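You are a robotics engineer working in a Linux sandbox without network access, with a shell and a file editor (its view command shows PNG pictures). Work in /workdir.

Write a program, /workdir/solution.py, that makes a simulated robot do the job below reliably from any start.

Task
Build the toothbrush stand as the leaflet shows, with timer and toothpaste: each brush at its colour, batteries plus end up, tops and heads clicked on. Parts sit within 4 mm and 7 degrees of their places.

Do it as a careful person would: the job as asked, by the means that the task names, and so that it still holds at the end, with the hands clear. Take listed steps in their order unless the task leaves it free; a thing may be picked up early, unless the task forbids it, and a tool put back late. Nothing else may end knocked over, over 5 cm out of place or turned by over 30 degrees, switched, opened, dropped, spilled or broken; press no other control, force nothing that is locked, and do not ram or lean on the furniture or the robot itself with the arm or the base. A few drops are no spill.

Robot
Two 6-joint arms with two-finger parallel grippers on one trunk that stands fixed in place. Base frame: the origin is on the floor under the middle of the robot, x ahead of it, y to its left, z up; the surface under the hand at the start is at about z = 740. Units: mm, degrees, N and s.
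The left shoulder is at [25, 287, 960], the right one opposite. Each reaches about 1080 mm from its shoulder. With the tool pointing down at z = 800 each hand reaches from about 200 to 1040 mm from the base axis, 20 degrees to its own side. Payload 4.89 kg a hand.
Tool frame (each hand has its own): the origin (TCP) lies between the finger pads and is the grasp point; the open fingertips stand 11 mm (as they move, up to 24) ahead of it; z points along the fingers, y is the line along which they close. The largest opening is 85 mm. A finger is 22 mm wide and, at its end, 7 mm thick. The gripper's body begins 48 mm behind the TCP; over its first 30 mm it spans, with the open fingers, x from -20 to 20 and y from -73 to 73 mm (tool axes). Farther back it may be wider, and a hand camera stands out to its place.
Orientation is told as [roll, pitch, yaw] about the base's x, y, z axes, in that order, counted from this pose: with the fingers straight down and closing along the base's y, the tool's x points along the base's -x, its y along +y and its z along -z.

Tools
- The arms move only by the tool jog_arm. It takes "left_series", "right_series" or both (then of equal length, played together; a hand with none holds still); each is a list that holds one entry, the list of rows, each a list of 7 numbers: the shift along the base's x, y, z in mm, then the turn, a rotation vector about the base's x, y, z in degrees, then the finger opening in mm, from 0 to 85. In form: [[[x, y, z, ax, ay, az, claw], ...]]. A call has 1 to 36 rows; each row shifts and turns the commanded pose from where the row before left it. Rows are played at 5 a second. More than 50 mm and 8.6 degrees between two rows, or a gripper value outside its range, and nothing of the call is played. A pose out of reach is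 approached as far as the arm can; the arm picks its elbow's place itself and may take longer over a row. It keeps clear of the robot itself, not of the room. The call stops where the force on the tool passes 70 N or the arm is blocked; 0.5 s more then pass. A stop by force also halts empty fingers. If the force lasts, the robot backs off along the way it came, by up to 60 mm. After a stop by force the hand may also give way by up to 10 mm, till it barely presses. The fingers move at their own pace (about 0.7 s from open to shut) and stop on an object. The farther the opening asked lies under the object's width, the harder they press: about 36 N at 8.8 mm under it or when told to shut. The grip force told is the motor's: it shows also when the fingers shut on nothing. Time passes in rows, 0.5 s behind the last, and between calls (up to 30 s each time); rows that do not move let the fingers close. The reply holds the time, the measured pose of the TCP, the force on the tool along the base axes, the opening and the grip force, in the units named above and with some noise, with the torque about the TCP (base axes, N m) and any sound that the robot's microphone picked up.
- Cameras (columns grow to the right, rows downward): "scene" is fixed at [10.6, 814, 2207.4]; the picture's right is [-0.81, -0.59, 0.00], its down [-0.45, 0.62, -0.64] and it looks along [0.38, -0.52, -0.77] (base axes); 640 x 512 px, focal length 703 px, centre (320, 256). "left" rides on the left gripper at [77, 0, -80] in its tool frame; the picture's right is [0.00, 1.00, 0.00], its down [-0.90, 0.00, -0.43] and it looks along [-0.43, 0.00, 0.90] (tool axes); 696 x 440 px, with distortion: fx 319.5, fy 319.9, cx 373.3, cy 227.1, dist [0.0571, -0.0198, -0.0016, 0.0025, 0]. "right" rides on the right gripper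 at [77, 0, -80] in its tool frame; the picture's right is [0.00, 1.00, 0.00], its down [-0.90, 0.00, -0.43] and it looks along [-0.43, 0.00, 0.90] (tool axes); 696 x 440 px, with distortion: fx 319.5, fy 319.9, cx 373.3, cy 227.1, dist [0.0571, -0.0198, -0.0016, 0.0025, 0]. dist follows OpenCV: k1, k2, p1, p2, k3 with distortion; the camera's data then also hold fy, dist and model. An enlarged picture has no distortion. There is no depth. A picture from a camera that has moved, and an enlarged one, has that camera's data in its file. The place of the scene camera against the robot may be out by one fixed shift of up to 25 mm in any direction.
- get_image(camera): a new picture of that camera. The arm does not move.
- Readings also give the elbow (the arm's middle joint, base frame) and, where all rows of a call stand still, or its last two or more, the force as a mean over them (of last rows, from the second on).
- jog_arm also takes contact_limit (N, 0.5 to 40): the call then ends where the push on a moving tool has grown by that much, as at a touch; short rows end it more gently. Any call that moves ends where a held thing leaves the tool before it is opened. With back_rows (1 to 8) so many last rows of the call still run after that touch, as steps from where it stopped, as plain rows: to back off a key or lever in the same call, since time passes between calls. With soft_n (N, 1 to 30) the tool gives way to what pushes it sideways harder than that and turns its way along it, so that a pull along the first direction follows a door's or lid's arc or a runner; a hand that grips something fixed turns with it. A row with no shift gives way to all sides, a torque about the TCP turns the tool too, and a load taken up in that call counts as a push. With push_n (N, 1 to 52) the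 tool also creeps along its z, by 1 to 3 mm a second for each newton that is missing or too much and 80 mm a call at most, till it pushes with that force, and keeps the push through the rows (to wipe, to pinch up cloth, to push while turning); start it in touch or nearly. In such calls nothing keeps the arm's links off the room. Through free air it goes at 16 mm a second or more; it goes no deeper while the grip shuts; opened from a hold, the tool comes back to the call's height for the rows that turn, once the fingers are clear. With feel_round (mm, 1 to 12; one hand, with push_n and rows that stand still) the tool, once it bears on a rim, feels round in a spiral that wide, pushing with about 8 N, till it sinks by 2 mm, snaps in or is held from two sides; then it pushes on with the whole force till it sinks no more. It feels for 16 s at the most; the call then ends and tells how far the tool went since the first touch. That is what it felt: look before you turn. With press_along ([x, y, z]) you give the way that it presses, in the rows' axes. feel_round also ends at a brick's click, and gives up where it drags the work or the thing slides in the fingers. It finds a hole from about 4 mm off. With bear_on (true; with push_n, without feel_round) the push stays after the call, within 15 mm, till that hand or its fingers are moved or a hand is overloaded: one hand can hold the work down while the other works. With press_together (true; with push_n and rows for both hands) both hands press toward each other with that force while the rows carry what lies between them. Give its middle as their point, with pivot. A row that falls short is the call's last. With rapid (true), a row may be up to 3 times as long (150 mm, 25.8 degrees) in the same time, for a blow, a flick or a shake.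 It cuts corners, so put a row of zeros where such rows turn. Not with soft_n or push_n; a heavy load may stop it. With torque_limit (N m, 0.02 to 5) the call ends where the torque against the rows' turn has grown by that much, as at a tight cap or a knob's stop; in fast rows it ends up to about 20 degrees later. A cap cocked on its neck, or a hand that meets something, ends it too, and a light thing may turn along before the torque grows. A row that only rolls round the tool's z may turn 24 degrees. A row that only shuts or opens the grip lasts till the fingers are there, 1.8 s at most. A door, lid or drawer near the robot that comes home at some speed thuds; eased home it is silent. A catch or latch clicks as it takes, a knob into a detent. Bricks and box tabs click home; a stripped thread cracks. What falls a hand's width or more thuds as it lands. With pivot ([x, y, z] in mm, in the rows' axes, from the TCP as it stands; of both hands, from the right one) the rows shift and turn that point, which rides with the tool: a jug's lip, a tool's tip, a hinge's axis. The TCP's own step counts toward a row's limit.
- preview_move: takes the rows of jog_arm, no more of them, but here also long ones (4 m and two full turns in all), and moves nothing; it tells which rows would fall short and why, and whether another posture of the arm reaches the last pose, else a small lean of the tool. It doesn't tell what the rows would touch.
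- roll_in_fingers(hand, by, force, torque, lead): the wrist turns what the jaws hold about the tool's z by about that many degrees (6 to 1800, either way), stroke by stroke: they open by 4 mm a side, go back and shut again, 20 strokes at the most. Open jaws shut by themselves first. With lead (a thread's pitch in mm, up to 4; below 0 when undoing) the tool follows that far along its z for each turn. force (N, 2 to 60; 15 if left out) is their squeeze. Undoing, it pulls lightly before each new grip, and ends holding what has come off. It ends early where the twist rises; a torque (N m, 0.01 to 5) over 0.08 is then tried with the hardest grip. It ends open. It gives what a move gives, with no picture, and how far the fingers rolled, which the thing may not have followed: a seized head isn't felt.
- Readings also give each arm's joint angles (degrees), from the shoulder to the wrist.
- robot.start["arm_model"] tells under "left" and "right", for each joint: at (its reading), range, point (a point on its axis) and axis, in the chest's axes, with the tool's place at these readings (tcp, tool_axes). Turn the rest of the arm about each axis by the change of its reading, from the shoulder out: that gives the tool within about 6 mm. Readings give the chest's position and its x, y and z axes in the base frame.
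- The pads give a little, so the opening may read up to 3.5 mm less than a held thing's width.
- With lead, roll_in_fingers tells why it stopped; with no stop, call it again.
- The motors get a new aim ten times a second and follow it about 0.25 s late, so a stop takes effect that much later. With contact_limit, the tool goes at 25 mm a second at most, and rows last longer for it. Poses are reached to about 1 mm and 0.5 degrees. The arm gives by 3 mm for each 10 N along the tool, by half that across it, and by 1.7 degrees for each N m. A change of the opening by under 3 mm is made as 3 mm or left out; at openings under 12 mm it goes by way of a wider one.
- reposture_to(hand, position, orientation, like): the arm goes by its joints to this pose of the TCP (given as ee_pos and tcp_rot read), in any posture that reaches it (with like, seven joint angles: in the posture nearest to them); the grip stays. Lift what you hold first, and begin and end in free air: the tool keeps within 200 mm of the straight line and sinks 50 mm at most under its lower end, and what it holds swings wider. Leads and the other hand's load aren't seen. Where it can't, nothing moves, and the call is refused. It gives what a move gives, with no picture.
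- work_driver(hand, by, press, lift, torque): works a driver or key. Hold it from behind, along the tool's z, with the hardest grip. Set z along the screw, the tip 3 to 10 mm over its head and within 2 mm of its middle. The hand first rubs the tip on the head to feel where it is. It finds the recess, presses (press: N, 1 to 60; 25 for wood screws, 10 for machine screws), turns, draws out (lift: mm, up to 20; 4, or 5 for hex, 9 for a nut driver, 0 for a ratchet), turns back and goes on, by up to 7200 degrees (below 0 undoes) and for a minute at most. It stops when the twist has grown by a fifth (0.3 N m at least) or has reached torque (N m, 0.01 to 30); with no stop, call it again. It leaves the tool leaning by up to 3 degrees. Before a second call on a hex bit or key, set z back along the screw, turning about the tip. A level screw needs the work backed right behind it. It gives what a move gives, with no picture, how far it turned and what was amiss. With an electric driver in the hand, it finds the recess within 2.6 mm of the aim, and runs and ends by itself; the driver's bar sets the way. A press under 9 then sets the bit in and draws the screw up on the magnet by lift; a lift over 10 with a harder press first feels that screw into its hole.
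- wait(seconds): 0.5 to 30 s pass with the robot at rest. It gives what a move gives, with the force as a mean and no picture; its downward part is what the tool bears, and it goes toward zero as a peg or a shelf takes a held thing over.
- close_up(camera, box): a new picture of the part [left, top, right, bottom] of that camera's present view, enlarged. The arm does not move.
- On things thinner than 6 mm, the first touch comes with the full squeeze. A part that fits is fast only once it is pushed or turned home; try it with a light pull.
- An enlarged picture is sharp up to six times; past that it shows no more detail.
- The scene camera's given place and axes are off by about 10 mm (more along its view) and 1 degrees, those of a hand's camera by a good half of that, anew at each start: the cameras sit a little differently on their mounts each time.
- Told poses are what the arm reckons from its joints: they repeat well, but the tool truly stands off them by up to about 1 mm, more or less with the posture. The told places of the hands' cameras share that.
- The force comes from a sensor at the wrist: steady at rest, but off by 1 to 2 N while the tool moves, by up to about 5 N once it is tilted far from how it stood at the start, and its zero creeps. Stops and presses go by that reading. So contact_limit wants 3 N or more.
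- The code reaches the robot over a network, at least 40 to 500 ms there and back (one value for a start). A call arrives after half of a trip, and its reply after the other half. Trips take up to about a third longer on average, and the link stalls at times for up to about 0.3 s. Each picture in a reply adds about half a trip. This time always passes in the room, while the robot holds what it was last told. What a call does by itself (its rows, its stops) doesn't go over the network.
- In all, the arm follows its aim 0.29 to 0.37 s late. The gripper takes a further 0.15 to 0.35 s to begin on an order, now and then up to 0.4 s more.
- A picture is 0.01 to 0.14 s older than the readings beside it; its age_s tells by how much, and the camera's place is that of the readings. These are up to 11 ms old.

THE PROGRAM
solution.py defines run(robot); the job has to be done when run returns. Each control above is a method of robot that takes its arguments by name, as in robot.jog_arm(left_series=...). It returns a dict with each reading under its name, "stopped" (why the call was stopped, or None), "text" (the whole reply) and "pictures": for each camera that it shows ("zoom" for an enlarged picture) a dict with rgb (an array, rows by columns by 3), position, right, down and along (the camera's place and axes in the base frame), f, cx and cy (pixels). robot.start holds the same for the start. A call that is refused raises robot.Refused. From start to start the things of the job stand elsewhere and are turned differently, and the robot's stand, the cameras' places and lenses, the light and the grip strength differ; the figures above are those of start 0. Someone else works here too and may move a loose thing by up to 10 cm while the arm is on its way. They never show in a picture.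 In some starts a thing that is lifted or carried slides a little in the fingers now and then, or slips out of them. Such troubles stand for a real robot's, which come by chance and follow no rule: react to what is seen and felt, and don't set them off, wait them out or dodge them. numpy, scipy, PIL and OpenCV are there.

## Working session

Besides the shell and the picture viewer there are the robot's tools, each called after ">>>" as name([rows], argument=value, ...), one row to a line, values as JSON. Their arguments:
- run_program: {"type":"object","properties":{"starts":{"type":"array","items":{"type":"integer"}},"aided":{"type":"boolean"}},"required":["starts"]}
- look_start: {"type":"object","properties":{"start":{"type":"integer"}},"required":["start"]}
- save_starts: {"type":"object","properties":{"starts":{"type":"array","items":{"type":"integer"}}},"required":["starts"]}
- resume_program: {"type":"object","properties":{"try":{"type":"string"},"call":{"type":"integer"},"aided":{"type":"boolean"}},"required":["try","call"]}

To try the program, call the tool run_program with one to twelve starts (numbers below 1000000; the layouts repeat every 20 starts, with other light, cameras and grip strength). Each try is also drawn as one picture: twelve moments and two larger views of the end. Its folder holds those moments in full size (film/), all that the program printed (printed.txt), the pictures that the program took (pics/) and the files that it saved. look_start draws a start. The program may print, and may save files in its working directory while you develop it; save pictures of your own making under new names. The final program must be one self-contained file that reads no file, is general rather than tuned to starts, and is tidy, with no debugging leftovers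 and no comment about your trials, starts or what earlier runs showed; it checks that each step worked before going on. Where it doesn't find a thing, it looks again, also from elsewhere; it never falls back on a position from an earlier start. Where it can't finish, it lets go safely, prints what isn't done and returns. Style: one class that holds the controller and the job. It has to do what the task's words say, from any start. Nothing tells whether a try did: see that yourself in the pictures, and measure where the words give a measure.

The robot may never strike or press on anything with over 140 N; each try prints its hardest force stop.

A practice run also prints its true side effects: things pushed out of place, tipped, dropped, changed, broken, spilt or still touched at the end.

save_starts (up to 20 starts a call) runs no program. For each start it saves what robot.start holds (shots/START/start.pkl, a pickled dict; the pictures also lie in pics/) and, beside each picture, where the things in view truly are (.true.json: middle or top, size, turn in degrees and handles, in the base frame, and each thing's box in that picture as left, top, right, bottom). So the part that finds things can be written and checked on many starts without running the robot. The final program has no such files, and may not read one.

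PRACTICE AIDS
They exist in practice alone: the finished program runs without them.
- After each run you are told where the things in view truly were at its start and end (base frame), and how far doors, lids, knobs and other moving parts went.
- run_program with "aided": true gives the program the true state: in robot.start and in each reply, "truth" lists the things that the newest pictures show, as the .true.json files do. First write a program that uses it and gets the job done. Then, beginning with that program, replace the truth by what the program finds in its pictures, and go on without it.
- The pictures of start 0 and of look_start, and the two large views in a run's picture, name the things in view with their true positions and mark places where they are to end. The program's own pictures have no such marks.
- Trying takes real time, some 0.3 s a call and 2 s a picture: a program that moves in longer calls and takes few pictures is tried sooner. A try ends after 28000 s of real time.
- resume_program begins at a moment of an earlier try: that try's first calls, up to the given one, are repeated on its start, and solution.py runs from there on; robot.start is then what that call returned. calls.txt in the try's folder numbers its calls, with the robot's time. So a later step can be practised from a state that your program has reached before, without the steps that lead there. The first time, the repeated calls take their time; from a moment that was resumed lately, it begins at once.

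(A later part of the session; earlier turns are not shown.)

```bash
cd /workdir/dev; wc -l p*.py hooks.py; cat p1_models.py
```

```text
  359 p1_models.py
  498 p2_vision.py
  305 p3_control.py
  466 p4_job.py
  101 hooks.py
 1729 total
"""Build the toothbrush stand that the leaflet shows, with two arms and their hand cameras.

Parts are found by matching coloured models to survey pictures and measured by fitting the
models' edges to close-ups. Each is measured again in the fingers, fitted by touch and checked.
Units are mm, degrees and N. A pose is a 4 x 4 matrix. A part's frame has its origin in the
middle of its foot and z up; the stand's x runs from red to blue and its dots face -y.
"""
import contextlib
import itertools
import re
from types import SimpleNamespace

import cv2
import numpy as np
from scipy.interpolate import interp1d
from scipy.optimize import least_squares
from scipy.spatial.transform import Rotation

HANDS = ("left", "right")
COLOURS = ("red", "yellow", "green", "blue")
SLOTS = dict(zip(COLOURS, (-82.5, -27.5, 27.5, 82.5)))
HUES = {"red": (3, 9), "orange": (22, 5.5), "wood": (31, 7), "yellow": (47, 8), "green": (120, 28),
        "teal": (176, 17), "blue": (216, 14), "purple": (265, 22)}
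TABLE = 740.0
RACK_HEIGHT = 12.0
DOT_Y = -29.55
CAMERA_PLACE = np.array([77.0, 0.0, -80.0])
CAMERA_AXES = np.array([[0.0, -0.9027, -0.4303], [1.0, 0.0, 0.0], [0.0, -0.4303, 0.9027]])
TOOL_DOWN = np.diag([-1.0, 1.0, -1.0, 1.0])
OPEN, ROOMY = 85.0, 15.0
MARGINS = (16.0, 8.0)  # how much wider than a part the fingers open to take it: if there is room, and if not
GRASPS = ((0, 0), (7, 0), (0, -25), (0, 25), (0, -45))  # how much higher and how tilted a grasp is, best first
JOINT_MARGINS = np.array([8, 8, 0, 11, 8, 8, 3])
REACH = 1050.0
SAME_AIM = np.array([25, 25, 55, 8, 8, 8])  # how near to an aim that was not reached no other is tried
CRUISE = TABLE + 310  # the height at which a hand carries any part over the finished brushes
ARM_RADII = np.array([80] * 7 + [50])  # along the forearm, at the wrist and at the flange
ROW_SHIFT, CARRY_SHIFT, ROW_TURN = 46.0, 32.0, 8.0
CLEARANCE = 20.0
RUN_UP = np.array([3, 3, 6, 0, 0, 1.5])
TOUCH, FIRM = 4.0, 40.0
FOUND = 0.22
ATTEMPTS = 10
SCAN_OFFSETS = (0.0, -70.0, 70.0)
PARKED = {"left": np.array([480.0, 520.0, 1100.0, 0.0, 0.0]), "right": np.array([480.0, -520.0, 1100.0, 0.0, 0.0])}
SURVEY = {"left": [(460, 60), (670, 60), (670, 360), (460, 360)],
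          "right": [(460, -460), (670, -460), (670, -200), (460, -200)]}
CALIBRATION = [(0, 290, -80, -15), (-50, 270, -10, -42), (50, 270, 0, -5), (0, 290, 80, -15), (50, 250, 30, -30),
               (-40, 330, 0, -20)]  # place along the stand, distance, yaw, tilt
# By kind: the fingertips' height on the part, its width there, how far under its width the fingers are sent,
# the way from first meeting its host to its seat, and the last part of that way, in which it may be tight.
HANDLING = {kind: SimpleNamespace(tips=tips, width=width, bite=bite, depth=depth, tight=tight,
                                  drop=7.5 * (kind == "battery"), clicks=kind in ("top", "head"))
            for kind, (tips, width, bite, depth, tight) in {
                "liner": (21.5, 40, OPEN, 20, 16.5), "barrel": (30, 23, OPEN, 28, 24.5),
                "battery": (32, 14.2, OPEN, 38, 34.5), "top": (16, 23, OPEN, 20, 4), "head": (48, 10.5, OPEN, 18, 14.5),
                "timer": (60, 25, 6, 20, 16.5), "paste": (105, 7, 7, 20, 16.5)}.items()}
DROOPS = {"top": 1.0, "head": 1.0, "paste": 7.5}  # how far a lying part's axis dips
LEAFLET_AXES = np.array([[0.492, 0.0, 0.870], [0.0, 1.0, 0.0]])
RAY_STEPS = np.r_[0.8, 1.5, 2.5, np.arange(4.0, 130.0, 3.5)]


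# ---------------------------------------------------------------- geometry

def shift(x=0.0, y=0.0, z=0.0):
    pose = np.eye(4)
    pose[:3, 3] = x, y, z
    return pose


def turn(x=0.0, y=0.0, z=0.0):
    """The pose that turns by this rotation vector."""
    pose = np.eye(4)
    pose[:3, :3] = cv2.Rodrigues(np.radians([x, y, z]))[0]
    return pose


def twist(six):
    return shift(*six[:3]) @ turn(*six[3:])


def difference(goal, pose):
    """The shift and the rotation vector, in the base's axes, that take a pose to the goal."""
    rotation = Rotation.from_matrix(goal[:3, :3] @ pose[:3, :3].T)
    return np.r_[goal[:3, 3] - pose[:3, 3], rotation.as_rotvec(degrees=True)]


def advance(pose, six):
    return shift(*pose[:3, 3] + six[:3]) @ turn(*six[3:]) @ shift(*-pose[:3, 3]) @ pose


def inverse(pose):
    return np.linalg.inv(pose)


def apply(pose, points):
    return np.asarray(points, float) @ pose[:3, :3].T + pose[:3, 3]


def unit(vectors):
    return vectors / np.maximum(np.linalg.norm(vectors, axis=-1, keepdims=True), 1e-9)


def wrap(angle):
    return (angle + 180.0) % 360.0 - 180.0


def bearing(vector):
    return float(np.degrees(np.arctan2(vector[1], vector[0])))


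def lean(pose):
    """The angle between a pose's z and the vertical."""
    return float(np.degrees(np.arccos(np.clip(pose[2, 2], -1.0, 1.0))))


def tool_pose(aim):
    """The pose of an aim: x, y, z, the yaw that the camera looks toward, and the fingers' tilt to that side."""
    return shift(*aim[:3]) @ turn(z=aim[3]) @ turn(y=-aim[4]) @ TOOL_DOWN


def tool_angles(pose):
    return np.array([bearing(pose[:3, 1]) - 90, np.degrees(np.arctan2(-pose[2, 0], -pose[2, 2]))])


def eased(rows):
    """Shares of a way that takes so many rows at full speed, with a soft start and end."""
    time = np.linspace(0, 1, int(np.ceil(1.5 * rows + 0.8)) + 1)[1:]
    return time ** 2 * (3 - 2 * time)


def stairs(start, end, step):
    """Heights from below the start down to the end, at most a step apart."""
    return list(np.linspace(start, end, int(np.ceil(max(start - end, 0) / step)) + 1)[1:])


def straight(start, goal):
    """The poses, a row each, of the straight way to a goal."""
    way = difference(goal, start)
    rows = max(np.linalg.norm(way[:3]) / ROW_SHIFT, np.linalg.norm(way[3:]) / ROW_TURN)
    return [advance(start, share * way) for share in eased(rows)]


def grid(*axes):
    return np.array(list(itertools.product(*axes)), float)


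def ramp(values, low, high):
    return np.clip((values - low) / (high - low), 0.0, 1.0)


# ---------------------------------------------------------------- models

def circle(z, radius, x=0.0, y=0.0, count=40):
    """Points of a level circle, each followed by its tangent."""
    angle = (np.arange(count) + 0.5) * 2 * np.pi / count
    cos, sin = np.cos(angle), np.sin(angle)
    return np.c_[x + radius * cos, y + radius * sin, z + 0 * cos, -sin, cos, 0 * cos]


def line(start, end, count):
    """Points of a straight edge, each followed by its tangent."""
    start, end = np.array(start, float), np.array(end, float)
    along = (np.arange(count)[:, None] + 0.5) / count
    return np.c_[start + along * (end - start), np.tile(unit(end - start), (count, 1))]


def rectangle(z, half_x, half_y, corner=3.0):
    sides = []
    for side in (-1, 1):
        sides.append(line([corner - half_x, side * half_y, z], [half_x - corner, side * half_y, z], 40))
        sides.append(line([side * half_x, corner - half_y, z], [side * half_x, half_y - corner, z], 14))
    return np.vstack(sides)


def section(z, half_x, paint, half_y=None, y=0.0, power=2.0):
    """A level cut through a part, a superellipse; its paint holds up to the next cut."""
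    return (z, half_x, half_x if half_y is None else half_y, y, power), paint


def loft(sections, edges, *marks):
    """A part's model: surface samples, sharp edges, and the middles of its coloured marks."""
    rows = np.array([row for row, _ in sections], float)
    paints = [paint for _, paint in sections]
    closed = np.vstack([rows[0] * [1, 0, 0, 1, 1], rows, rows[-1] * [1, 0, 0, 1, 1]])
    angle = (np.arange(48) + 0.5) * np.pi / 24
    cos, sin = np.cos(angle), np.sin(angle)

    def ring(z, half_x, half_y, y, power):
        scale = (np.abs(cos) ** power + np.abs(sin) ** power) ** (-1 / power)
        return np.c_[half_x * scale * cos, y + half_y * scale * sin, z + 0 * cos]

    points, rises, labels = [], [], []
    for low, high, paint in zip(closed, closed[1:], paints[:1] + paints):
        low, high = ring(*low), ring(*high)
        count = int(np.ceil(np.linalg.norm(high - low, axis=1).max() / 2.5))
        for step in range(count):
            points.append(low + (step + 0.5) / count * (high - low))
            rises.append((high - low) / count)
            labels.append(paint)
    points, rises = np.array(points), np.array(rises)
    faces = np.cross(np.roll(points, -1, 1) - np.roll(points, 1, 1), rises) / 2
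    return SimpleNamespace(
        rows=rows, height=rows[-1, 0], points=points, rises=unit(rises), faces=faces,
        paints=np.repeat(np.array(labels)[:, None], len(angle), 1), edges=np.vstack(edges),
        cloud=np.vstack([points[::2, ::4].reshape(-1, 3), points[-1, :1]]),
        marks=np.array(marks, float), is_round=bool(np.all(rows[:, 1] == rows[:, 2])))


def slab(half_x, half_y, height, edges):
    """The model of a box, which is measured by the sharp edges of its top alone."""
    xs, ys = (np.linspace(-half, half, int(half / 4) + 1) for half in (half_x, half_y))
    return SimpleNamespace(
        rows=np.array([[z, half_x, half_y, 0.0, 30.0] for z in (0.0, height)]), height=height,
        points=None, edges=np.vstack(edges), cloud=grid(xs, ys, [0, height / 2, height]), is_round=False)


MODELS = {
    "stand": slab(175, 40, 26, [rectangle(26, 110.5, 20.55), circle(26, 13.95, -143), circle(26, 17.55, 143)]
                  + [circle(26, 5.57, x, DOT_Y, 24) for x in SLOTS.values()]),
    "liner": slab(110, 20, 32, [rectangle(31.3, 109.6, 19.6, 6)]
                  + [circle(32, 13.15, x) for x in SLOTS.values()]),
    "barrel": loft([section(0, 11.5, "own"), section(50, 11.5, "own"), section(50, 9.25, "own"),
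                    section(58, 9.25, "own")],
                   [circle(0.4, 11.3), circle(50, 11.5), circle(58, 9.25), circle(58, 8.1)], (0, 0, 33)),
    "battery": loft([section(0, 7.1, "own"), section(34.5, 7.1, "white"), section(48.7, 7.1, "any"),
                     section(48.7, 2.5, "any"), section(50.3, 2.5, "any")],
                    [circle(0.3, 7.1), circle(34.5, 7.1), circle(48.7, 7.1)], (0, 0, 17)),
    "top": loft([section(0, 11.5, "white"), section(22, 11.5, "own"), section(40.4, 11.25, "white"),
                 section(57, 9.2, "white"), section(65, 7.0, "white"), section(65, 1.6, "any"),
                 section(82, 1.6, "any"), section(83, 0.8, "any")],
                [circle(0, 11.55), circle(22, 11.5), circle(40.45, 11.25), circle(65, 7.0)], (0, 0, 31)),
    "head": loft([section(0, 6.5, "white"), section(2, 6.5, "own"), section(11, 6.5, "white"),
                  section(19, 6.5, "white"), section(30, 4.5, "white"), section(52, 3.7, "white")]
                 + [section(z, 4.2, paint, 7, -4.5, 6)
                    for z, paint in [(52, "white"), (58.5, "any"), (65, "white"), (71.3, "white")]]
                 + [section(71.3, 5.25, "white", 2.5, 0, 4), section(74, 4.9, "white", 2.1, 0, 4)],
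                 [circle(0, 6.5), circle(2, 6.5), circle(11, 6.5), line([-3.5, 2.2, 73.6], [3.5, 2.2, 73.6], 10)]
                 + [line([x, -11, 70], [x, -3, 70], 8) for x in (-4.2, 4.2)]
                 + [line([x, 0, 60], [x, 0, 72], 6) for x in (-5.25, 5.25)]
                 + [line([-4, -11.5, z], [4, -11.5, z], 6) for z in (58.5, 65)],
                 (0, 0, 6.5), (0, -9, 62)),
    "timer": loft([section(0, 12.5, "own"), section(12, 12.5, "own"), section(12, 11.7, "any"),
                   section(73, 11.7, "any"), section(73, 12.5, "own"), section(85, 12.5, "own")],
                  [circle(0.4, 12.3), circle(12, 12.5), circle(73, 12.5), circle(84.6, 12.3)], (0, 0, 82)),
    "paste": loft([section(0, 16, "own"), section(20, 16, "any"), section(20, 15.6, "white"),
                   section(35, 17, "white", 14.1), section(57, 19, "label", 11.2), section(76, 20.6, "white", 8.2),
                   section(113, 24, "white", 1.3), section(120, 24, "white", 1.2, 0, 4)],
                  [circle(0.4, 15.9), circle(20, 15.6)] + [line([-23, y, 120], [23, y, 120], 20) for y in (-1.1, 1.1)],
                  (0, 0, 10), (0, 0, 66)),
}
RACK = np.vstack([grid(np.linspace(-90, 90, 19), np.linspace(-25, 25, 6), [0]), grid([-66, -22, 22, 66], [0], [10, 20])])
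MODELS["head"].paints[(MODELS["head"].paints == "any") & (MODELS["head"].points[..., 1] < -3)] = "tuft"
MODELS["paste"].paints[(MODELS["paste"].paints == "label") & (abs(MODELS["paste"].points[..., 0]) < 12)] = "own"


def new_thing(kind, colour=None, host=None, seat=None):
    """A thing that has not been found yet; it belongs at the pose seat in the frame of its host."""
    return SimpleNamespace(kind=kind, colour=colour, model=MODELS[kind], handling=HANDLING.get(kind),
                           pose=None, host=host, seat=seat, fitted=False)


def moved(thing, pose):
    return SimpleNamespace(**{**vars(thing), "pose": pose})


def spins(part, step):
    """The turns about its own axis that leave a part the same."""
    return range(0, 360, step if part.model.is_round else 360 if part.kind == "head" else 180)


def name(part):
    if part.kind == "battery":
        return f"the battery of the {part.host.colour} brush"
    return f"the {part.colour} {part.kind}" if part.colour in COLOURS else f"the {part.kind}"


def inside(thing, points, skin=0.35):
    """Which points lie deeper than the skin within a thing."""
    local, rows = apply(inverse(thing.pose), points), thing.model.rows
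    z = local[..., 2]
    half_x, half_y, y, power = (np.interp(z, rows[:, 0], rows[:, k]) for k in range(1, 5))
    across = np.abs(local[..., 0]) / np.maximum(half_x - skin, 0.01)
    deep = np.abs(local[..., 1] - y) / np.maximum(half_y - skin, 0.01)
    within = np.minimum(across, 2) ** power + np.minimum(deep, 2) ** power < 1
    return within & (z > skin) & (z < thing.model.height - skin)


def cloud(thing):
    return apply(thing.pose, thing.model.cloud)


def middle(thing):
    return apply(thing.pose, [0, 0, thing.model.height / 2])


def fingertip(opening):
    """How far the fingertips stand ahead of the TCP; the fingers swing on 57 mm links."""
    return np.sqrt(57.15 ** 2 - (min(opening, OPEN) / 2 - 6.2) ** 2) - 32.6


def hand_boxes(opening):
    """The hand as boxes (low and high corner) in the tool frame; the first six are the fingers."""
    tip, gap = fingertip(opening), opening / 2
    finger = [[-11, gap, tip - 38, 11, gap + 7.5, tip], [-9, gap + 7, tip - 42, 9, gap + 13.5, tip - 6],
              [-16, gap + 2, tip - 66, 16, gap + 33, tip - 39]]
    mirrored = [[x0, -y1, z0, x1, -y0, z1] for x0, y0, z0, x1, y1, z1 in finger]
    links = max(56.0, gap + 34)
    body = [[-20, -links, -70, 20, links, -46], [-20, -links - 11, -103, 20, links + 11, -58],
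            [-38, -38, -330, 38, 38, -102], [-56, -19, -121, -30, 19, -82], [38, -22, -127, 99, 22, -82]]
    return np.array(finger + mirrored + body, float).reshape(-1, 2, 3)


def width_between(part, tool):
    """A part's width between the pads of a hand at this pose."""
    surface = part.model.cloud if part.model.points is None else part.model.points.reshape(-1, 3)
    x, y, z = apply(inverse(tool) @ part.pose, surface).T
    reached = (np.abs(x) < 11) & (z < fingertip(part.handling.width)) & (z > -14)
    return float(np.ptp(y[reached])) if reached.any() else part.handling.width


def box_gap(boxes, points):
    """The least distance from the points to the boxes."""
    beyond = np.maximum(np.maximum(boxes[:, :1] - points, points - boxes[:, 1:]), 0.0)
    return float(np.sqrt((beyond ** 2).sum(-1).min())) if len(points) else np.inf


def nearby(points, place):
    return points[np.linalg.norm(points - place, axis=1) < 300]


def bounds(thing):
    """A list with the box around a thing, in its own frame."""
    return np.array([[thing.model.cloud.min(0), thing.model.cloud.max(0)]])


def box_free(thing, obstacles):
    """Whether the obstacles keep well clear of the box around a thing."""
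    return box_gap(bounds(thing), apply(inverse(thing.pose), nearby(obstacles, middle(thing)))) > 10


def underside(pose, boxes):
    """The height of the lowest corner of boxes that are given in the frame of a pose."""
    return pose[2, 3] + (boxes * pose[2, :3]).min(1).sum(1).min()


def lift_to_clear(pose, boxes, points, margin):
    """How far boxes, given in the frame of a pose, must rise to be over the points and the table by a margin."""
    points = points[np.linalg.norm(points[:, :2] - pose[:2, 3], axis=1) < 150 + 2 * min(lean(pose), 180 - lean(pose))]
    local, up = apply(inverse(pose), points), pose[2, :3] + 1e-9
    first, second = (local - boxes[:, :1] + margin) / up, (local - boxes[:, 1:] - margin) / up
    enter, leave = np.minimum(first, second).max(-1), np.maximum(first, second).min(-1)
    return leave[enter < leave].max(initial=TABLE + 1.4 * margin - underside(pose, boxes))


def line_gap(start, end, points):
    """The least distance from the points to a straight stretch."""
    share = np.clip((points - start) @ (end - start) / np.sum((end - start) ** 2), 0, 1)
    return float(np.linalg.norm(points - start - share[:, None] * (end - start), axis=1).min(initial=np.inf))
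```

```bash
cd /workdir/dev; cat p2_vision.py
```

```text
# ---------------------------------------------------------------- pictures

def make_view(picture, tool, opening, camera):
    """An undistorted picture with its tool pose; camera holds the hand's mount and table grey."""
    return SimpleNamespace(rgb=picture["rgb"], focal=picture["f"], tool=tool, opening=opening, camera=camera,
                           centre=np.array([picture["cx"], picture["cy"]]) - 0.5, maps={},
                           smooth=cv2.GaussianBlur(picture["rgb"].astype(np.float32), (0, 0), 0.9))


def table_grey(views):
    """The table's colour in these pictures: that of most of their colourless pixels."""
    pixels = np.vstack([view.rgb[60:280:4, 100:600:4].reshape(-1, 3) for view in views]).astype(float)
    return np.median(pixels[(pixels.min(1) > 0.72 * pixels.max(1)) & (pixels.max(1) > 40)], axis=0)


def mount_pose(error):
    """The camera's pose in the tool frame, given the six errors of its mount."""
    nominal = shift(*CAMERA_PLACE)
    nominal[:3, :3] = CAMERA_AXES
    return nominal @ twist(error)


def eye(view):
    return apply(view.tool, view.camera.mount[:3, 3])


def project(view, points):
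    local = apply(inverse(view.tool @ view.camera.mount), points)
    return local[..., :2] / np.maximum(local[..., 2:], 1.0) * view.focal + view.centre


def rays(view, pixels):
    flat = (np.asarray(pixels, float) - view.centre) / view.focal
    return unit(np.concatenate([flat, np.ones_like(flat[..., :1])], -1) @ (view.tool @ view.camera.mount)[:3, :3].T)


def at_height(view, pixels, z):
    """Where the rays through these pixels cross the level z."""
    way, start = rays(view, pixels), eye(view)
    return start + way * (z - start[2]) / np.minimum(way[..., 2:], -0.05)


def sample(image, pixels, mode=cv2.INTER_LINEAR):
    pixels = pixels.astype(np.float32)
    return cv2.remap(image, pixels[..., 0], pixels[..., 1], mode)


def behind_fingers(view, points, margin):
    boxes = hand_boxes(view.opening)[:7] + np.array([-margin, margin])[:, None]
    start = apply(inverse(view.tool), points)
    way = view.camera.mount[:3, 3] - start + 1e-9
    low, high = (boxes[:, :1] - start) / way, (boxes[:, 1:] - start) / way
    enter, leave = np.minimum(low, high).max(-1), np.maximum(low, high).min(-1)
    return ((enter < leave) & (leave > 0)).any(0)


def hidden(view, points, things, steps=RAY_STEPS):
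    """Which points the things hide from the camera."""
    path = points[:, None] + unit(eye(view) - points)[:, None] * steps[:, None]
    result = np.zeros(len(points), bool)
    for thing in things:
        if len(points) and np.linalg.norm(path[::4, ::4] - middle(thing), axis=-1).min() < \
                thing.model.height / 2 + thing.model.rows[:, 1].max() + 15:
            result |= inside(thing, path).any(1)
    return result


def colour_maps(view):
    """How surely (0 to 255) each pixel shows each colour, or "white", or is "clear" of the fingers."""
    if not view.maps:
        height, width = view.rgb.shape[:2]
        pixels = grid(np.linspace(0, height, 56), np.linspace(0, width, 88))[:, ::-1]
        free = ~behind_fingers(view, eye(view) + 300 * rays(view, pixels), 3.0)
        maps = {"clear": cv2.resize(free.reshape(56, 88).astype(np.float32), (width, height)) * view.rgb.any(-1)}
        balanced = view.smooth * (0.47 / view.camera.grey).astype(np.float32)
        hue, saturation, value = cv2.split(cv2.cvtColor(balanced, cv2.COLOR_RGB2HSV))
        maps["white"] = ramp(saturation, 0.3, 0.2) * (0.3 * ramp(value, 0.22, 0.32) + 0.7 * ramp(value, 0.5, 0.62))
        for colour, (centre, spread) in HUES.items():
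            faintest = 0.33 if centre < 60 else 0.2
            maps[colour] = (ramp(np.abs(wrap(hue - centre)), 1.3 * spread, 0.8 * spread) * ramp(value, 0.03, 0.08)
                            * ramp(saturation, faintest - 0.08, faintest + 0.08))
        view.maps = {colour: (255 * values).astype(np.uint8) for colour, values in maps.items()}
    return view.maps


def shade(view, colour, pixels):
    return sample(colour_maps(view)[colour], pixels) / np.float32(255)


def blobs(view, colour):
    """The middles of a colour's patches, in pixels."""
    mask = (np.minimum(colour_maps(view)[colour], colour_maps(view)["clear"]) > 127).astype(np.uint8)
    _, _, stats, centres = cv2.connectedComponentsWithStats(mask)
    side = np.sqrt(stats[1:, cv2.CC_STAT_AREA]) / view.focal
    return centres[1:][(side > 0.008) & (side < 0.45)]


# ---------------------------------------------------------------- finding things by their colours

def magnification(view, point):
    """Pixels to the mm at a point; 0 if it lies outside the picture."""
    size = np.array(view.rgb.shape[1::-1])
    in_picture = np.all(np.abs(project(view, point) - size / 2) < size / 2 + 30)
    return in_picture * view.focal / np.linalg.norm(point - eye(view))


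def likeness(views, thing, moves=np.zeros((1, 3)), others=()):
    """How well the pictures show a part's colours (0 to 1) after each of these shifts."""
    model, pick = thing.model, (slice(None, None, 2), slice(None, None, 4))
    points = apply(thing.pose, model.points[pick].reshape(-1, 3))
    faces, paints = model.faces[pick].reshape(-1, 3) @ thing.pose[:3, :3].T, model.paints[pick].ravel()
    light = 0.3 + 0.7 * ramp(unit(faces)[:, 2], 0.2, 0.8)
    centre = apply(thing.pose, model.marks[0])
    halo = centre + circle(0, model.rows[0, 1] + 12, count=12)[:, :3]
    shown = {paint: np.zeros(len(moves)) for paint in {"own", "tuft", "white"} & set(paints) | {"halo"}}
    seen = {paint: np.zeros(len(moves)) for paint in shown}
    for view in views:
        detail = magnification(view, centre) ** 2
        if not detail:
            continue
        area = (faces * unit(eye(view) - points)).sum(1)
        area[area > 0] *= ~hidden(view, points[area > 0], [thing, *others], RAY_STEPS[::2])
        for paint in shown:
            chosen = (area > 0) & (paints == paint)
            spots, weights = (halo, np.ones(len(halo))) if paint == "halo" else (points[chosen], area[chosen])
            if len(spots):
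                pixels = project(view, spots + moves[:, None])
                weights = shade(view, "clear", pixels) * weights * detail
                values = shade(view, "white" if paint == "white" else thing.colour, pixels)
                if paint == "white":
                    values = np.minimum(values / light[chosen], 1.0)
                shown[paint] += (weights * values).sum(1)
                seen[paint] += weights.sum(1)
    share = {paint: shown[paint] / (seen[paint] + 1.5) for paint in shown}
    if "tuft" in share:
        share["own"] = 0.5 * share["own"] + 0.5 * share["tuft"] + 0.1 * share["own"] * 1.5 / (seen["tuft"] + 1.5)
    return share["own"] * share.get("white", 1.0) * (1 - share["halo"] ** 2)


def tint(views, colour, points):
    """The share of the pictures that show a colour at any of the points, among those that see them."""
    shown = seen = 0.0
    for view in views:
        pixels = project(view, points[None])
        clear = shade(view, "clear", pixels) * magnification(view, points.mean(0)) ** 2
        shown += (clear * shade(view, colour, pixels)).max()
        seen += clear.mean()
    return shown / (seen + 0.05)


def erase(views, colours, points):
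    """Takes colours out of the pictures within the outline of the points, as a known thing explains them."""
    for view, colour in itertools.product(views, colours):
        hull = cv2.convexHull(np.clip(project(view, points), -5000, 5000).astype(np.int32))
        cv2.fillConvexPoly(colour_maps(view)[colour], hull, 0)
        cv2.polylines(colour_maps(view)[colour], [hull], True, 0, 5)


def explain(views, thing):
    """Takes a known thing's colour out of the pictures; green has a yellow fringe against wood."""
    if thing.colour:
        erase(views, [thing.colour] + ["yellow"] * (thing.colour == "green"), cloud(thing))


def rest_poses(kind, tumbled):
    """How a part rests at the start, or, if it may have tumbled, also lying and on top of other things."""
    model, poses = MODELS[kind], []
    yaws = [0] if model.is_round else range(0, 360 if kind == "head" else 180, 30)
    rolls = {"paste": [90], "head": [0, 90, 180, 270]}.get(kind, [0])
    for floor in (0, 14, 32) if tumbled else [RACK_HEIGHT * (kind == "head")]:
        poses += [shift(z=TABLE + floor) @ turn(z=yaw) for yaw in yaws]
        if tumbled or kind == "top":
            poses += [shift(z=TABLE + floor + model.rows[0, 1]) @ turn(z=heading) @ turn(y=90 + DROOPS.get(kind, 0))
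                      @ turn(z=roll) for heading in range(0, 360, 20) for roll in rolls]
    return poses


def climb(views, thing, others, free=False):
    """Shifts and turns a part to where its colours fit best; if free, it may also rise and tip. Gives that fit."""
    score, upright = 0.0, lean(thing.pose) < 10
    for step, swing in [(3.0, 15.0)] * 2 * free + [(2.5, 10.0), (1.5, 5.0), (0.7, 2.5)]:
        moves = grid(*[np.arange(-2, 3) * step] * 2, np.arange(-free, free + 1) * step)
        axes = [] if thing.model.is_round and upright else [np.array([0, 0, 1.0])]
        axes += [unit(np.cross(thing.pose[:3, 2], [0, 0, 1]))] if free and not upright else []
        pivot, trials = shift(*apply(thing.pose, thing.model.marks[0])), []
        for angles in [np.zeros(3)] + [side * swing * axis for axis in axes for side in (-1, 1)]:
            trial = moved(thing, pivot @ turn(*angles) @ inverse(pivot) @ thing.pose)
            scores = likeness(views, trial, moves, others)
            trials.append((scores.max(), shift(*moves[scores.argmax()]) @ trial.pose))
        score, thing.pose = max(trials, key=lambda trial: trial[0])
    return score


def judge(views, thing, others, free=False):
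    """Refines a guess at a part's pose by colours and then by edges; gives how well both bear it out."""
    colours = climb(views, thing, others, free)
    nearest = sorted(views, key=lambda view: -magnification(view, middle(thing)))[:4]
    spread = np.array([1.5, 1.5, 1.5, 4, 4, 4]) * [1, 1, free, *[free and lean(thing.pose) > 10] * 2, 1] + 0.01
    return colours ** 0.5 * fit_edges(nearest, thing, spread, others=others) if colours > 0.1 else 0.0


def end_mark(view, part):
    """How plainly (0 to 1) a picture shows what tells a part's ends apart: the timer's sand, a barrel's black seal."""
    if part.kind == "timer":
        return max(tint([view], colour, apply(part.pose, [[0, 0, 22]])) for colour in ("orange", "wood"))
    if part.kind != "barrel":
        return 0.0
    facing = unit(apply(inverse(part.pose), eye(view)) * [1, 1, 0])
    pixels = project(view, apply(part.pose, 9.4 * facing + grid([0], [0], np.arange(43, 63, 0.5))))[None]
    value, own = sample(view.smooth, pixels)[0].max(-1) + 1, shade(view, part.colour, pixels)[0]
    return float(((1 - value[4:-4] / np.minimum(value[:-8], value[8:])).clip(0) * own[:-8] * own[8:]).max())


def measure_lying(views, part, others):
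    """Measures a lying part in close-ups, with either end taken for its foot; gives how well the likelier way fits."""
    results = []
    for pose, free in itertools.product([part.pose, part.pose @ shift(z=part.model.height) @ turn(x=180)], (False, True)):
        trial = moved(part, pose)
        colours = climb(views, trial, others, free)
        for reach in (6.0, 3.0):
            score = colours ** 0.5 * fit_edges(views, trial, [3, 3, 3, 6, 6, 6], others=others, reach=reach)
        results.append((score + sum(end_mark(view, trial) > 0.3 for view in views), score, trial.pose))
    _, score, part.pose = max(results, key=lambda result: result[0])
    return score


def has_other_colour(view, part):
    """Whether a picture shows a part of a brush in another brush's colour."""
    fits = {colour: likeness([view], SimpleNamespace(**{**vars(part), "colour": colour}))[0] for colour in COLOURS}
    return max(fits.values()) > fits[part.colour] + 0.1


def search_part(views, part, others, rests, area, scenery, free):
    """The best match, as (score, pose), for a part in any of these rest poses at any patch of its colour.

    Patches outside the area are passed over, and so are those that the scenery, older pictures, also shows.
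    """
    if not views:
        return 0.0, None
    trials, moves = [], grid(*[np.arange(-8, 9, 4.0)] * 2, [0])
    patches = [(view, blobs(view, part.colour)) for view in views]
    for mark in part.model.marks:
        for height, poses in itertools.groupby(rests, lambda pose: round(apply(pose, [0, 0, mark[2]])[2])):
            poses = list(poses)
            seeds = np.vstack([at_height(view, pixels, height) for view, pixels in patches])
            while len(seeds):
                near = np.linalg.norm(seeds - seeds[0], axis=1) < 10
                seed, seeds = seeds[near].mean(0), seeds[~near]
                if (depth_within(area, seed) < 0 or np.hypot(*seed[:2]) > REACH or any(inside(other, seed) for other in others)
                        or tint(views, part.colour, seed + moves) < 0.3 or tint(scenery, part.colour, seed + moves) > 0.5):
                    continue
                guesses = [moved(part, shift(*(seed - apply(pose, mark))[:2]) @ pose) for pose in poses]
                scores = np.array([likeness(views, guess, moves) for guess in guesses])
                order = np.argsort(-scores.max(1))
                reversed_ones = [k for k in order if np.sum(poses[k][:3, :3] * poses[order[0]][:3, :3]) < 0]
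                for k in [order[0], *reversed_ones[:1]]:
                    trials.append((scores[k].max(), moved(part, shift(*moves[scores[k].argmax()]) @ guesses[k].pose)))
    trials = sorted(trials, key=lambda trial: -trial[0])[:5]
    results = [(judge(views, trial, others, free), trial.pose) for score, trial in trials if score > 0.4 * trials[0][0]]
    return max(results, key=lambda result: result[0], default=(0.0, None))


def overhead(views, colour, z, area=None):
    """A plan of the workplace at the level z (rows along x, 2 mm each): where the pictures show a colour."""
    xs, ys = np.meshgrid(np.arange(150.0, 1150.0, 2), np.arange(-900.0, 900.0, 2), indexing="ij")
    points, shown, seen = np.stack([xs, ys, np.full_like(xs, z)], -1), 0.0, 0.0
    for view in views:
        pixels = project(view, points)
        weight = shade(view, "clear", pixels) * (400 / np.linalg.norm(points - eye(view), axis=-1)) ** 2
        shown, seen = shown + weight * shade(view, colour, pixels), seen + weight
    plan = (shown / (seen + 0.02)).astype(np.float32)
    if area is not None:
        plan *= cv2.fillConvexPoly(np.zeros_like(plan), ((area - points[0, 0, :2]) / 2)[..., ::-1].astype(np.int32), 1.0)
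    return plan, points


def match_plan(plan, points, pattern, half, yaws):
    """The score and level pose at which a pattern, a function of local x and y, fits a plan best."""
    xs, ys = np.meshgrid(*[np.arange(-half, half + 1, 2.0)] * 2, indexing="ij")
    results = []
    for yaw in yaws:
        cos, sin = np.cos(np.radians(yaw)), np.sin(np.radians(yaw))
        kernel = pattern(cos * xs + sin * ys, cos * ys - sin * xs).astype(np.float32)
        kernel = np.where(kernel > 0, kernel / kernel[kernel > 0].sum(), kernel / -kernel[kernel < 0].sum())
        fit = cv2.filter2D(plan, -1, kernel, borderType=cv2.BORDER_REPLICATE)
        place = points[np.unravel_index(fit.argmax(), fit.shape)]
        results.append((float(fit.max()), shift(*place) @ turn(z=yaw)))
    return max(results, key=lambda result: result[0])


def search_liner(views):
    """The liner: a white bar with darker holes and a darker surround."""
    def pattern(x, y):
        hole = np.min([np.hypot(x - slot, y) for slot in SLOTS.values()], 0)
        outside = np.maximum(abs(x) - 110, abs(y) - 20)
        return 1.0 * ((outside < -2) & (hole > 14)) - 3.0 * (hole < 12) - 1.0 * ((outside > 3) & (outside < 12))
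    plan, points = overhead(views, "white", TABLE + 32)
    score, pose = match_plan(plan, points, pattern, 126, range(0, 180, 3))
    return score, shift(z=-32) @ pose


def search_leaflet(views, others):
    """The foot of the leaflet: a long white edge that faces the robot."""
    def pattern(x, y):
        return 1.0 * ((abs(y) < 205) & (x > 2) & (x < 60)) - 1.0 * (
            ((abs(y) < 205) & (x < -2) & (x > -24)) | ((abs(abs(y) - 245) < 15) & (abs(x - 15) < 15)))
    plan, points = overhead(views, "white", TABLE + 3)
    for other in others:
        plan[inside(other, points + [0, 0, 10], -25.0)] = 0.3
    return match_plan(np.maximum(plan, 0.3), points, pattern, 266, range(-60, 61, 3))


def search_table(views):
    """The outline of the table's top: the hull of the largest colourless patch."""
    plan, points = overhead(views, "white", TABLE)
    mask = cv2.morphologyEx((plan > 0.2).astype(np.uint8), cv2.MORPH_OPEN, np.ones((9, 9), np.uint8))
    _, labels, stats, _ = cv2.connectedComponentsWithStats(mask)
    patch = labels == 1 + stats[1:, cv2.CC_STAT_AREA].argmax()
    return cv2.convexHull(points[patch][:, :2].astype(np.float32))


def depth_within(hull, point):
    """How far a point lies inside an outline."""
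    return cv2.pointPolygonTest(hull, (float(point[0]), float(point[1])), True)


def search_rack(views, area, last):
    """The rack: of the two wooden bars, the one near its last pose, or at first the one with the white heads on it."""
    def pattern(x, y):
        outside = np.maximum(abs(x) - 90, abs(y) - 23)
        return 1.0 * (outside < -2) - 1.0 * ((outside > 5) & (outside < 14))
    plan, points = overhead(views, "wood", TABLE + RACK_HEIGHT, area)
    white, bars = overhead(views, "white", TABLE + RACK_HEIGHT + 66)[0], []
    for _ in range(2):
        score, pose = match_plan(plan, points, pattern, 110, range(0, 180, 4))
        local = np.abs(apply(inverse(pose), points))
        plan[(local[..., 0] < 100) & (local[..., 1] < 35)] = 0.0
        heads = np.percentile(white[(local[..., 0] < 75) & (local[..., 1] < 12)], 90)
        bars.append((heads if last is None else score - np.linalg.norm(pose[:2, 3] - last[:2, 3]) / 300, pose))
    return max(bars, key=lambda bar: bar[0])[1]


def search_stand(views):
    """The stand, from its row of dots: every two dots suggest a pose that the others must bear out."""
    dots = np.array([[x, DOT_Y, 26.0] for x in SLOTS.values()])
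    between = np.array([[x, y, 26.0] for x in (-143, -110, -55, 0, 55, 110, 143) for y in (DOT_Y, -DOT_Y)])
    best = (0.0, None)
    for view in views:
        spots = [at_height(view, blobs(view, colour), TABLE + 26) for colour in COLOURS]
        for i, j in itertools.combinations(range(4), 2):
            for first, second in itertools.product(spots[i], spots[j]):
                if abs(np.linalg.norm(second - first) / (dots[j, 0] - dots[i, 0]) - 1) > 0.07:
                    continue
                pose = (shift(*(first + second) / 2) @ turn(z=bearing(second - first))
                        @ shift(*-(dots[i] + dots[j]) / 2))
                misses = [np.linalg.norm(seen - dot, axis=1).min(initial=99.0)
                          for seen, dot in zip(spots, apply(pose, dots))]
                stone = shade(view, "white", project(view, apply(pose, between))[None]).mean()
                score = float(np.mean(ramp(np.array(misses), 7.0, 1.0)) * (0.5 + 0.5 * stone))
                best = max(best, (score, pose), key=lambda result: result[0])
    return best


def search_patches(views, colour, area):
    """Points on each flat thing of a colour that is wider than any part."""
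    plan, points = overhead(views, colour, TABLE + 14, area)
    mask = cv2.morphologyEx((plan > 0.4).astype(np.uint8), cv2.MORPH_CLOSE, np.ones((7, 7), np.uint8))
    mask = cv2.morphologyEx(mask, cv2.MORPH_OPEN, cv2.getStructuringElement(cv2.MORPH_ELLIPSE, (17, 17)))
    count, labels, stats, _ = cv2.connectedComponentsWithStats(mask)
    return [points[::3, ::3][labels[::3, ::3] == label] + [0, 0, 4] for label in range(1, count)
            if stats[label, cv2.CC_STAT_AREA] > 800]


# ---------------------------------------------------------------- measuring things by their edges

def outline(view, thing, others):
    """The visible points of a thing's edges and silhouette, and their tangents."""
    model, edges = thing.model, thing.model.edges
    if model.points is not None:
        facing = (model.faces * (apply(inverse(thing.pose), eye(view)) - model.points)).sum(-1)
        after = np.roll(facing, -1, 1)
        level, k = np.nonzero((facing * after < 0) & (np.abs(model.rises[..., 2]) > 0.5))
        share = (facing[level, k] / (facing[level, k] - after[level, k]))[:, None]
        points = (1 - share) * model.points[level, k] + share * np.roll(model.points, -1, 1)[level, k]
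        edges = np.vstack([edges, np.c_[points, model.rises[level, k]]])
    points, tangents = apply(thing.pose, edges[:, :3]), edges[:, 3:] @ thing.pose[:3, :3].T
    pixels, size = project(view, points), np.array(view.rgb.shape[1::-1])
    keep = np.all((pixels > 5) & (pixels < size - 6), axis=1) & ~behind_fingers(view, points, 0.7)
    keep[keep] = ~hidden(view, points[keep], [thing, *others])
    return points[keep], tangents[keep]


def edge_profiles(view, points, tangents, reach):
    """How sharply the picture changes across each outline point, up to reach mm to either side."""
    pixels = project(view, points)
    along = unit(project(view, points + 0.05 * tangents) - pixels)
    normals = along[:, ::-1] * [-1, 1]
    scale = view.focal / apply(inverse(view.tool @ view.camera.mount), points.mean(0))[2]
    half = int(max(2.5, reach * scale) * 2) + 2
    steps = np.arange(-half, half + 1) * 0.5
    across = pixels[:, None] + steps[:, None] * normals[:, None]
    colours = sum(sample(view.smooth, across + side * along[:, None], cv2.INTER_CUBIC) for side in (-1.5, 0, 1.5))
    sharpness = np.linalg.norm(colours[:, 2:] - colours[:, :-2], axis=-1) * 40 / view.camera.grey.mean()
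    return SimpleNamespace(points=points, pixels=pixels, normals=normals, scale=scale,
                           steps=steps[1:-1], sharpness=sharpness)


def nearest_edges(profiles, expected, width):
    """For each profile, the place in pixels of the likeliest edge near the expected one, or NaN."""
    left, centre, right = (profiles.sharpness[:, k:k + len(profiles.steps) - 2] for k in range(3))
    places = profiles.steps[1:-1] + 0.25 * (left - right) / np.minimum(left - 2 * centre + right, -1e-6)
    merit = np.sqrt(np.minimum(centre, 25)) * np.exp(-((places - expected[:, None]) / width) ** 2)
    merit = np.where((centre > left) & (centre >= right) & (centre > 2.5), merit, 0.0)
    return np.where(merit.max(1) > 0.1, places[np.arange(len(places)), merit.argmax(1)], np.nan)


def fit_edges(views, thing, spread, pivot=None, others=(), reach=3.0):
    """Moves a thing so that its outline lies on the pictures' edges; gives the share that does.

    spread holds the expected error of its pose, as three shifts and three turns of the pivot pose.
    """
    pivot = shift(*middle(thing)) if pivot is None else pivot
    start, spread, error, share = thing.pose, np.array(spread, float), np.zeros(6), 0.0
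    for stage, span in enumerate((reach, reach / 2, 1.0, 0.7)):
        found = []
        for view in views:
            points, tangents = outline(view, thing, others)
            if len(points) > 8:
                profiles = edge_profiles(view, points, tangents, span)
                nudged = [apply(pivot @ twist(0.01 * axis) @ inverse(pivot), points) for axis in np.eye(6)]
                profiles.slopes = ((project(view, np.array(nudged)) - profiles.pixels) * profiles.normals).sum(-1).T * 100
                found.append(profiles)
        if not found:
            return 0.0
        step = best_guess(found, spread, reach) if stage == 0 else np.zeros(6)
        slopes = np.vstack([profiles.slopes / profiles.scale for profiles in found])
        for width in (1.0, 0.7, 0.5, 0.5):
            gaps = np.concatenate([nearest_edges(p, p.slopes @ step, max(1.5, width * p.scale)) / p.scale for p in found])
            weights = np.nan_to_num(1 / (1 + ((gaps - slopes @ step) / (0.4 * width)) ** 2)) / 0.5 ** 2
            step = np.linalg.solve((slopes.T * weights) @ slopes + np.diag(spread ** -2),
                                   (slopes.T * weights) @ np.nan_to_num(gaps) - error / spread ** 2)
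        error += step
        thing.pose = pivot @ twist(error) @ inverse(pivot) @ start
        limit = np.concatenate([np.full(len(p.points), max(0.35, 0.7 / p.scale)) for p in found])
        share = float(np.mean(np.abs(gaps - slopes @ step) < limit))
    return share


def best_guess(found, spread, reach):
    """Of many random small moves, the one that lays the most outline points on edges."""
    guesses = np.random.default_rng(0).normal(size=(3000, 6)) * np.minimum(spread, [reach / 2] * 3 + [2 * reach] * 3)
    guesses[:1000] *= 0.4
    merit = 0.0
    for profiles in found:
        edges = np.sqrt(np.minimum(profiles.sharpness, 16))
        edges[:, [0, -1]] = edges.mean()
        index = np.clip(np.rint((guesses @ profiles.slopes.T - profiles.steps[0]) * 2), 0, edges.shape[1] - 1)
        merit = merit + edges[np.arange(len(edges)), index.astype(int)].sum(1)
    return guesses[np.argmax(merit)]


def calibrate(views, stand):
    """Finds a hand camera's mount and the stand's pose from pictures of the stand.

    Gives the share of the stand's edges that a middling picture bears out; 0 if too few show it.
    """
    camera, start, solution = views[0].camera, stand.pose, np.zeros(9)
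    spread = np.array([6, 6, 6, 0.7, 0.7, 0.7, 50, 50, 50])

    def set_up(values):
        camera.mount = mount_pose(values[:6])
        stand.pose = shift(*values[6:8], TABLE - start[2, 3]) @ start @ turn(z=values[8])

    def misses(values):
        set_up(values)
        return [((project(view, apply(stand.pose, local)) - seen) * normals).sum(-1) / scale
                for view, local, seen, normals, scale in matches]

    matches = []
    for view in views:
        alone = moved(stand, search_stand([view])[1])
        if alone.pose is None or np.abs(difference(alone.pose, start)).max() > 30 or \
                fit_edges([view], alone, [3, 3, 10, 1.5, 1.5, 1.5], reach=4.0) < 0.7:
            continue
        profiles = edge_profiles(view, *outline(view, alone, ()), 1.0)
        gaps = nearest_edges(profiles, np.zeros(len(profiles.points)), 2.0)
        good = np.isfinite(gaps)
        seen = profiles.pixels[good] + gaps[good, None] * profiles.normals[good]
        matches.append((view, apply(inverse(alone.pose), profiles.points[good]), seen,
                        profiles.normals[good], profiles.scale))
    if len(matches) < 4:
        return 0.0
    for loss in ("linear", "cauchy"):
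        solution = least_squares(lambda values: np.concatenate([*misses(values), values / spread]),
                                 solution, loss=loss, f_scale=0.4).x
    return float(np.median([np.mean(np.abs(gaps) < 0.6) for gaps in misses(solution)]))
```

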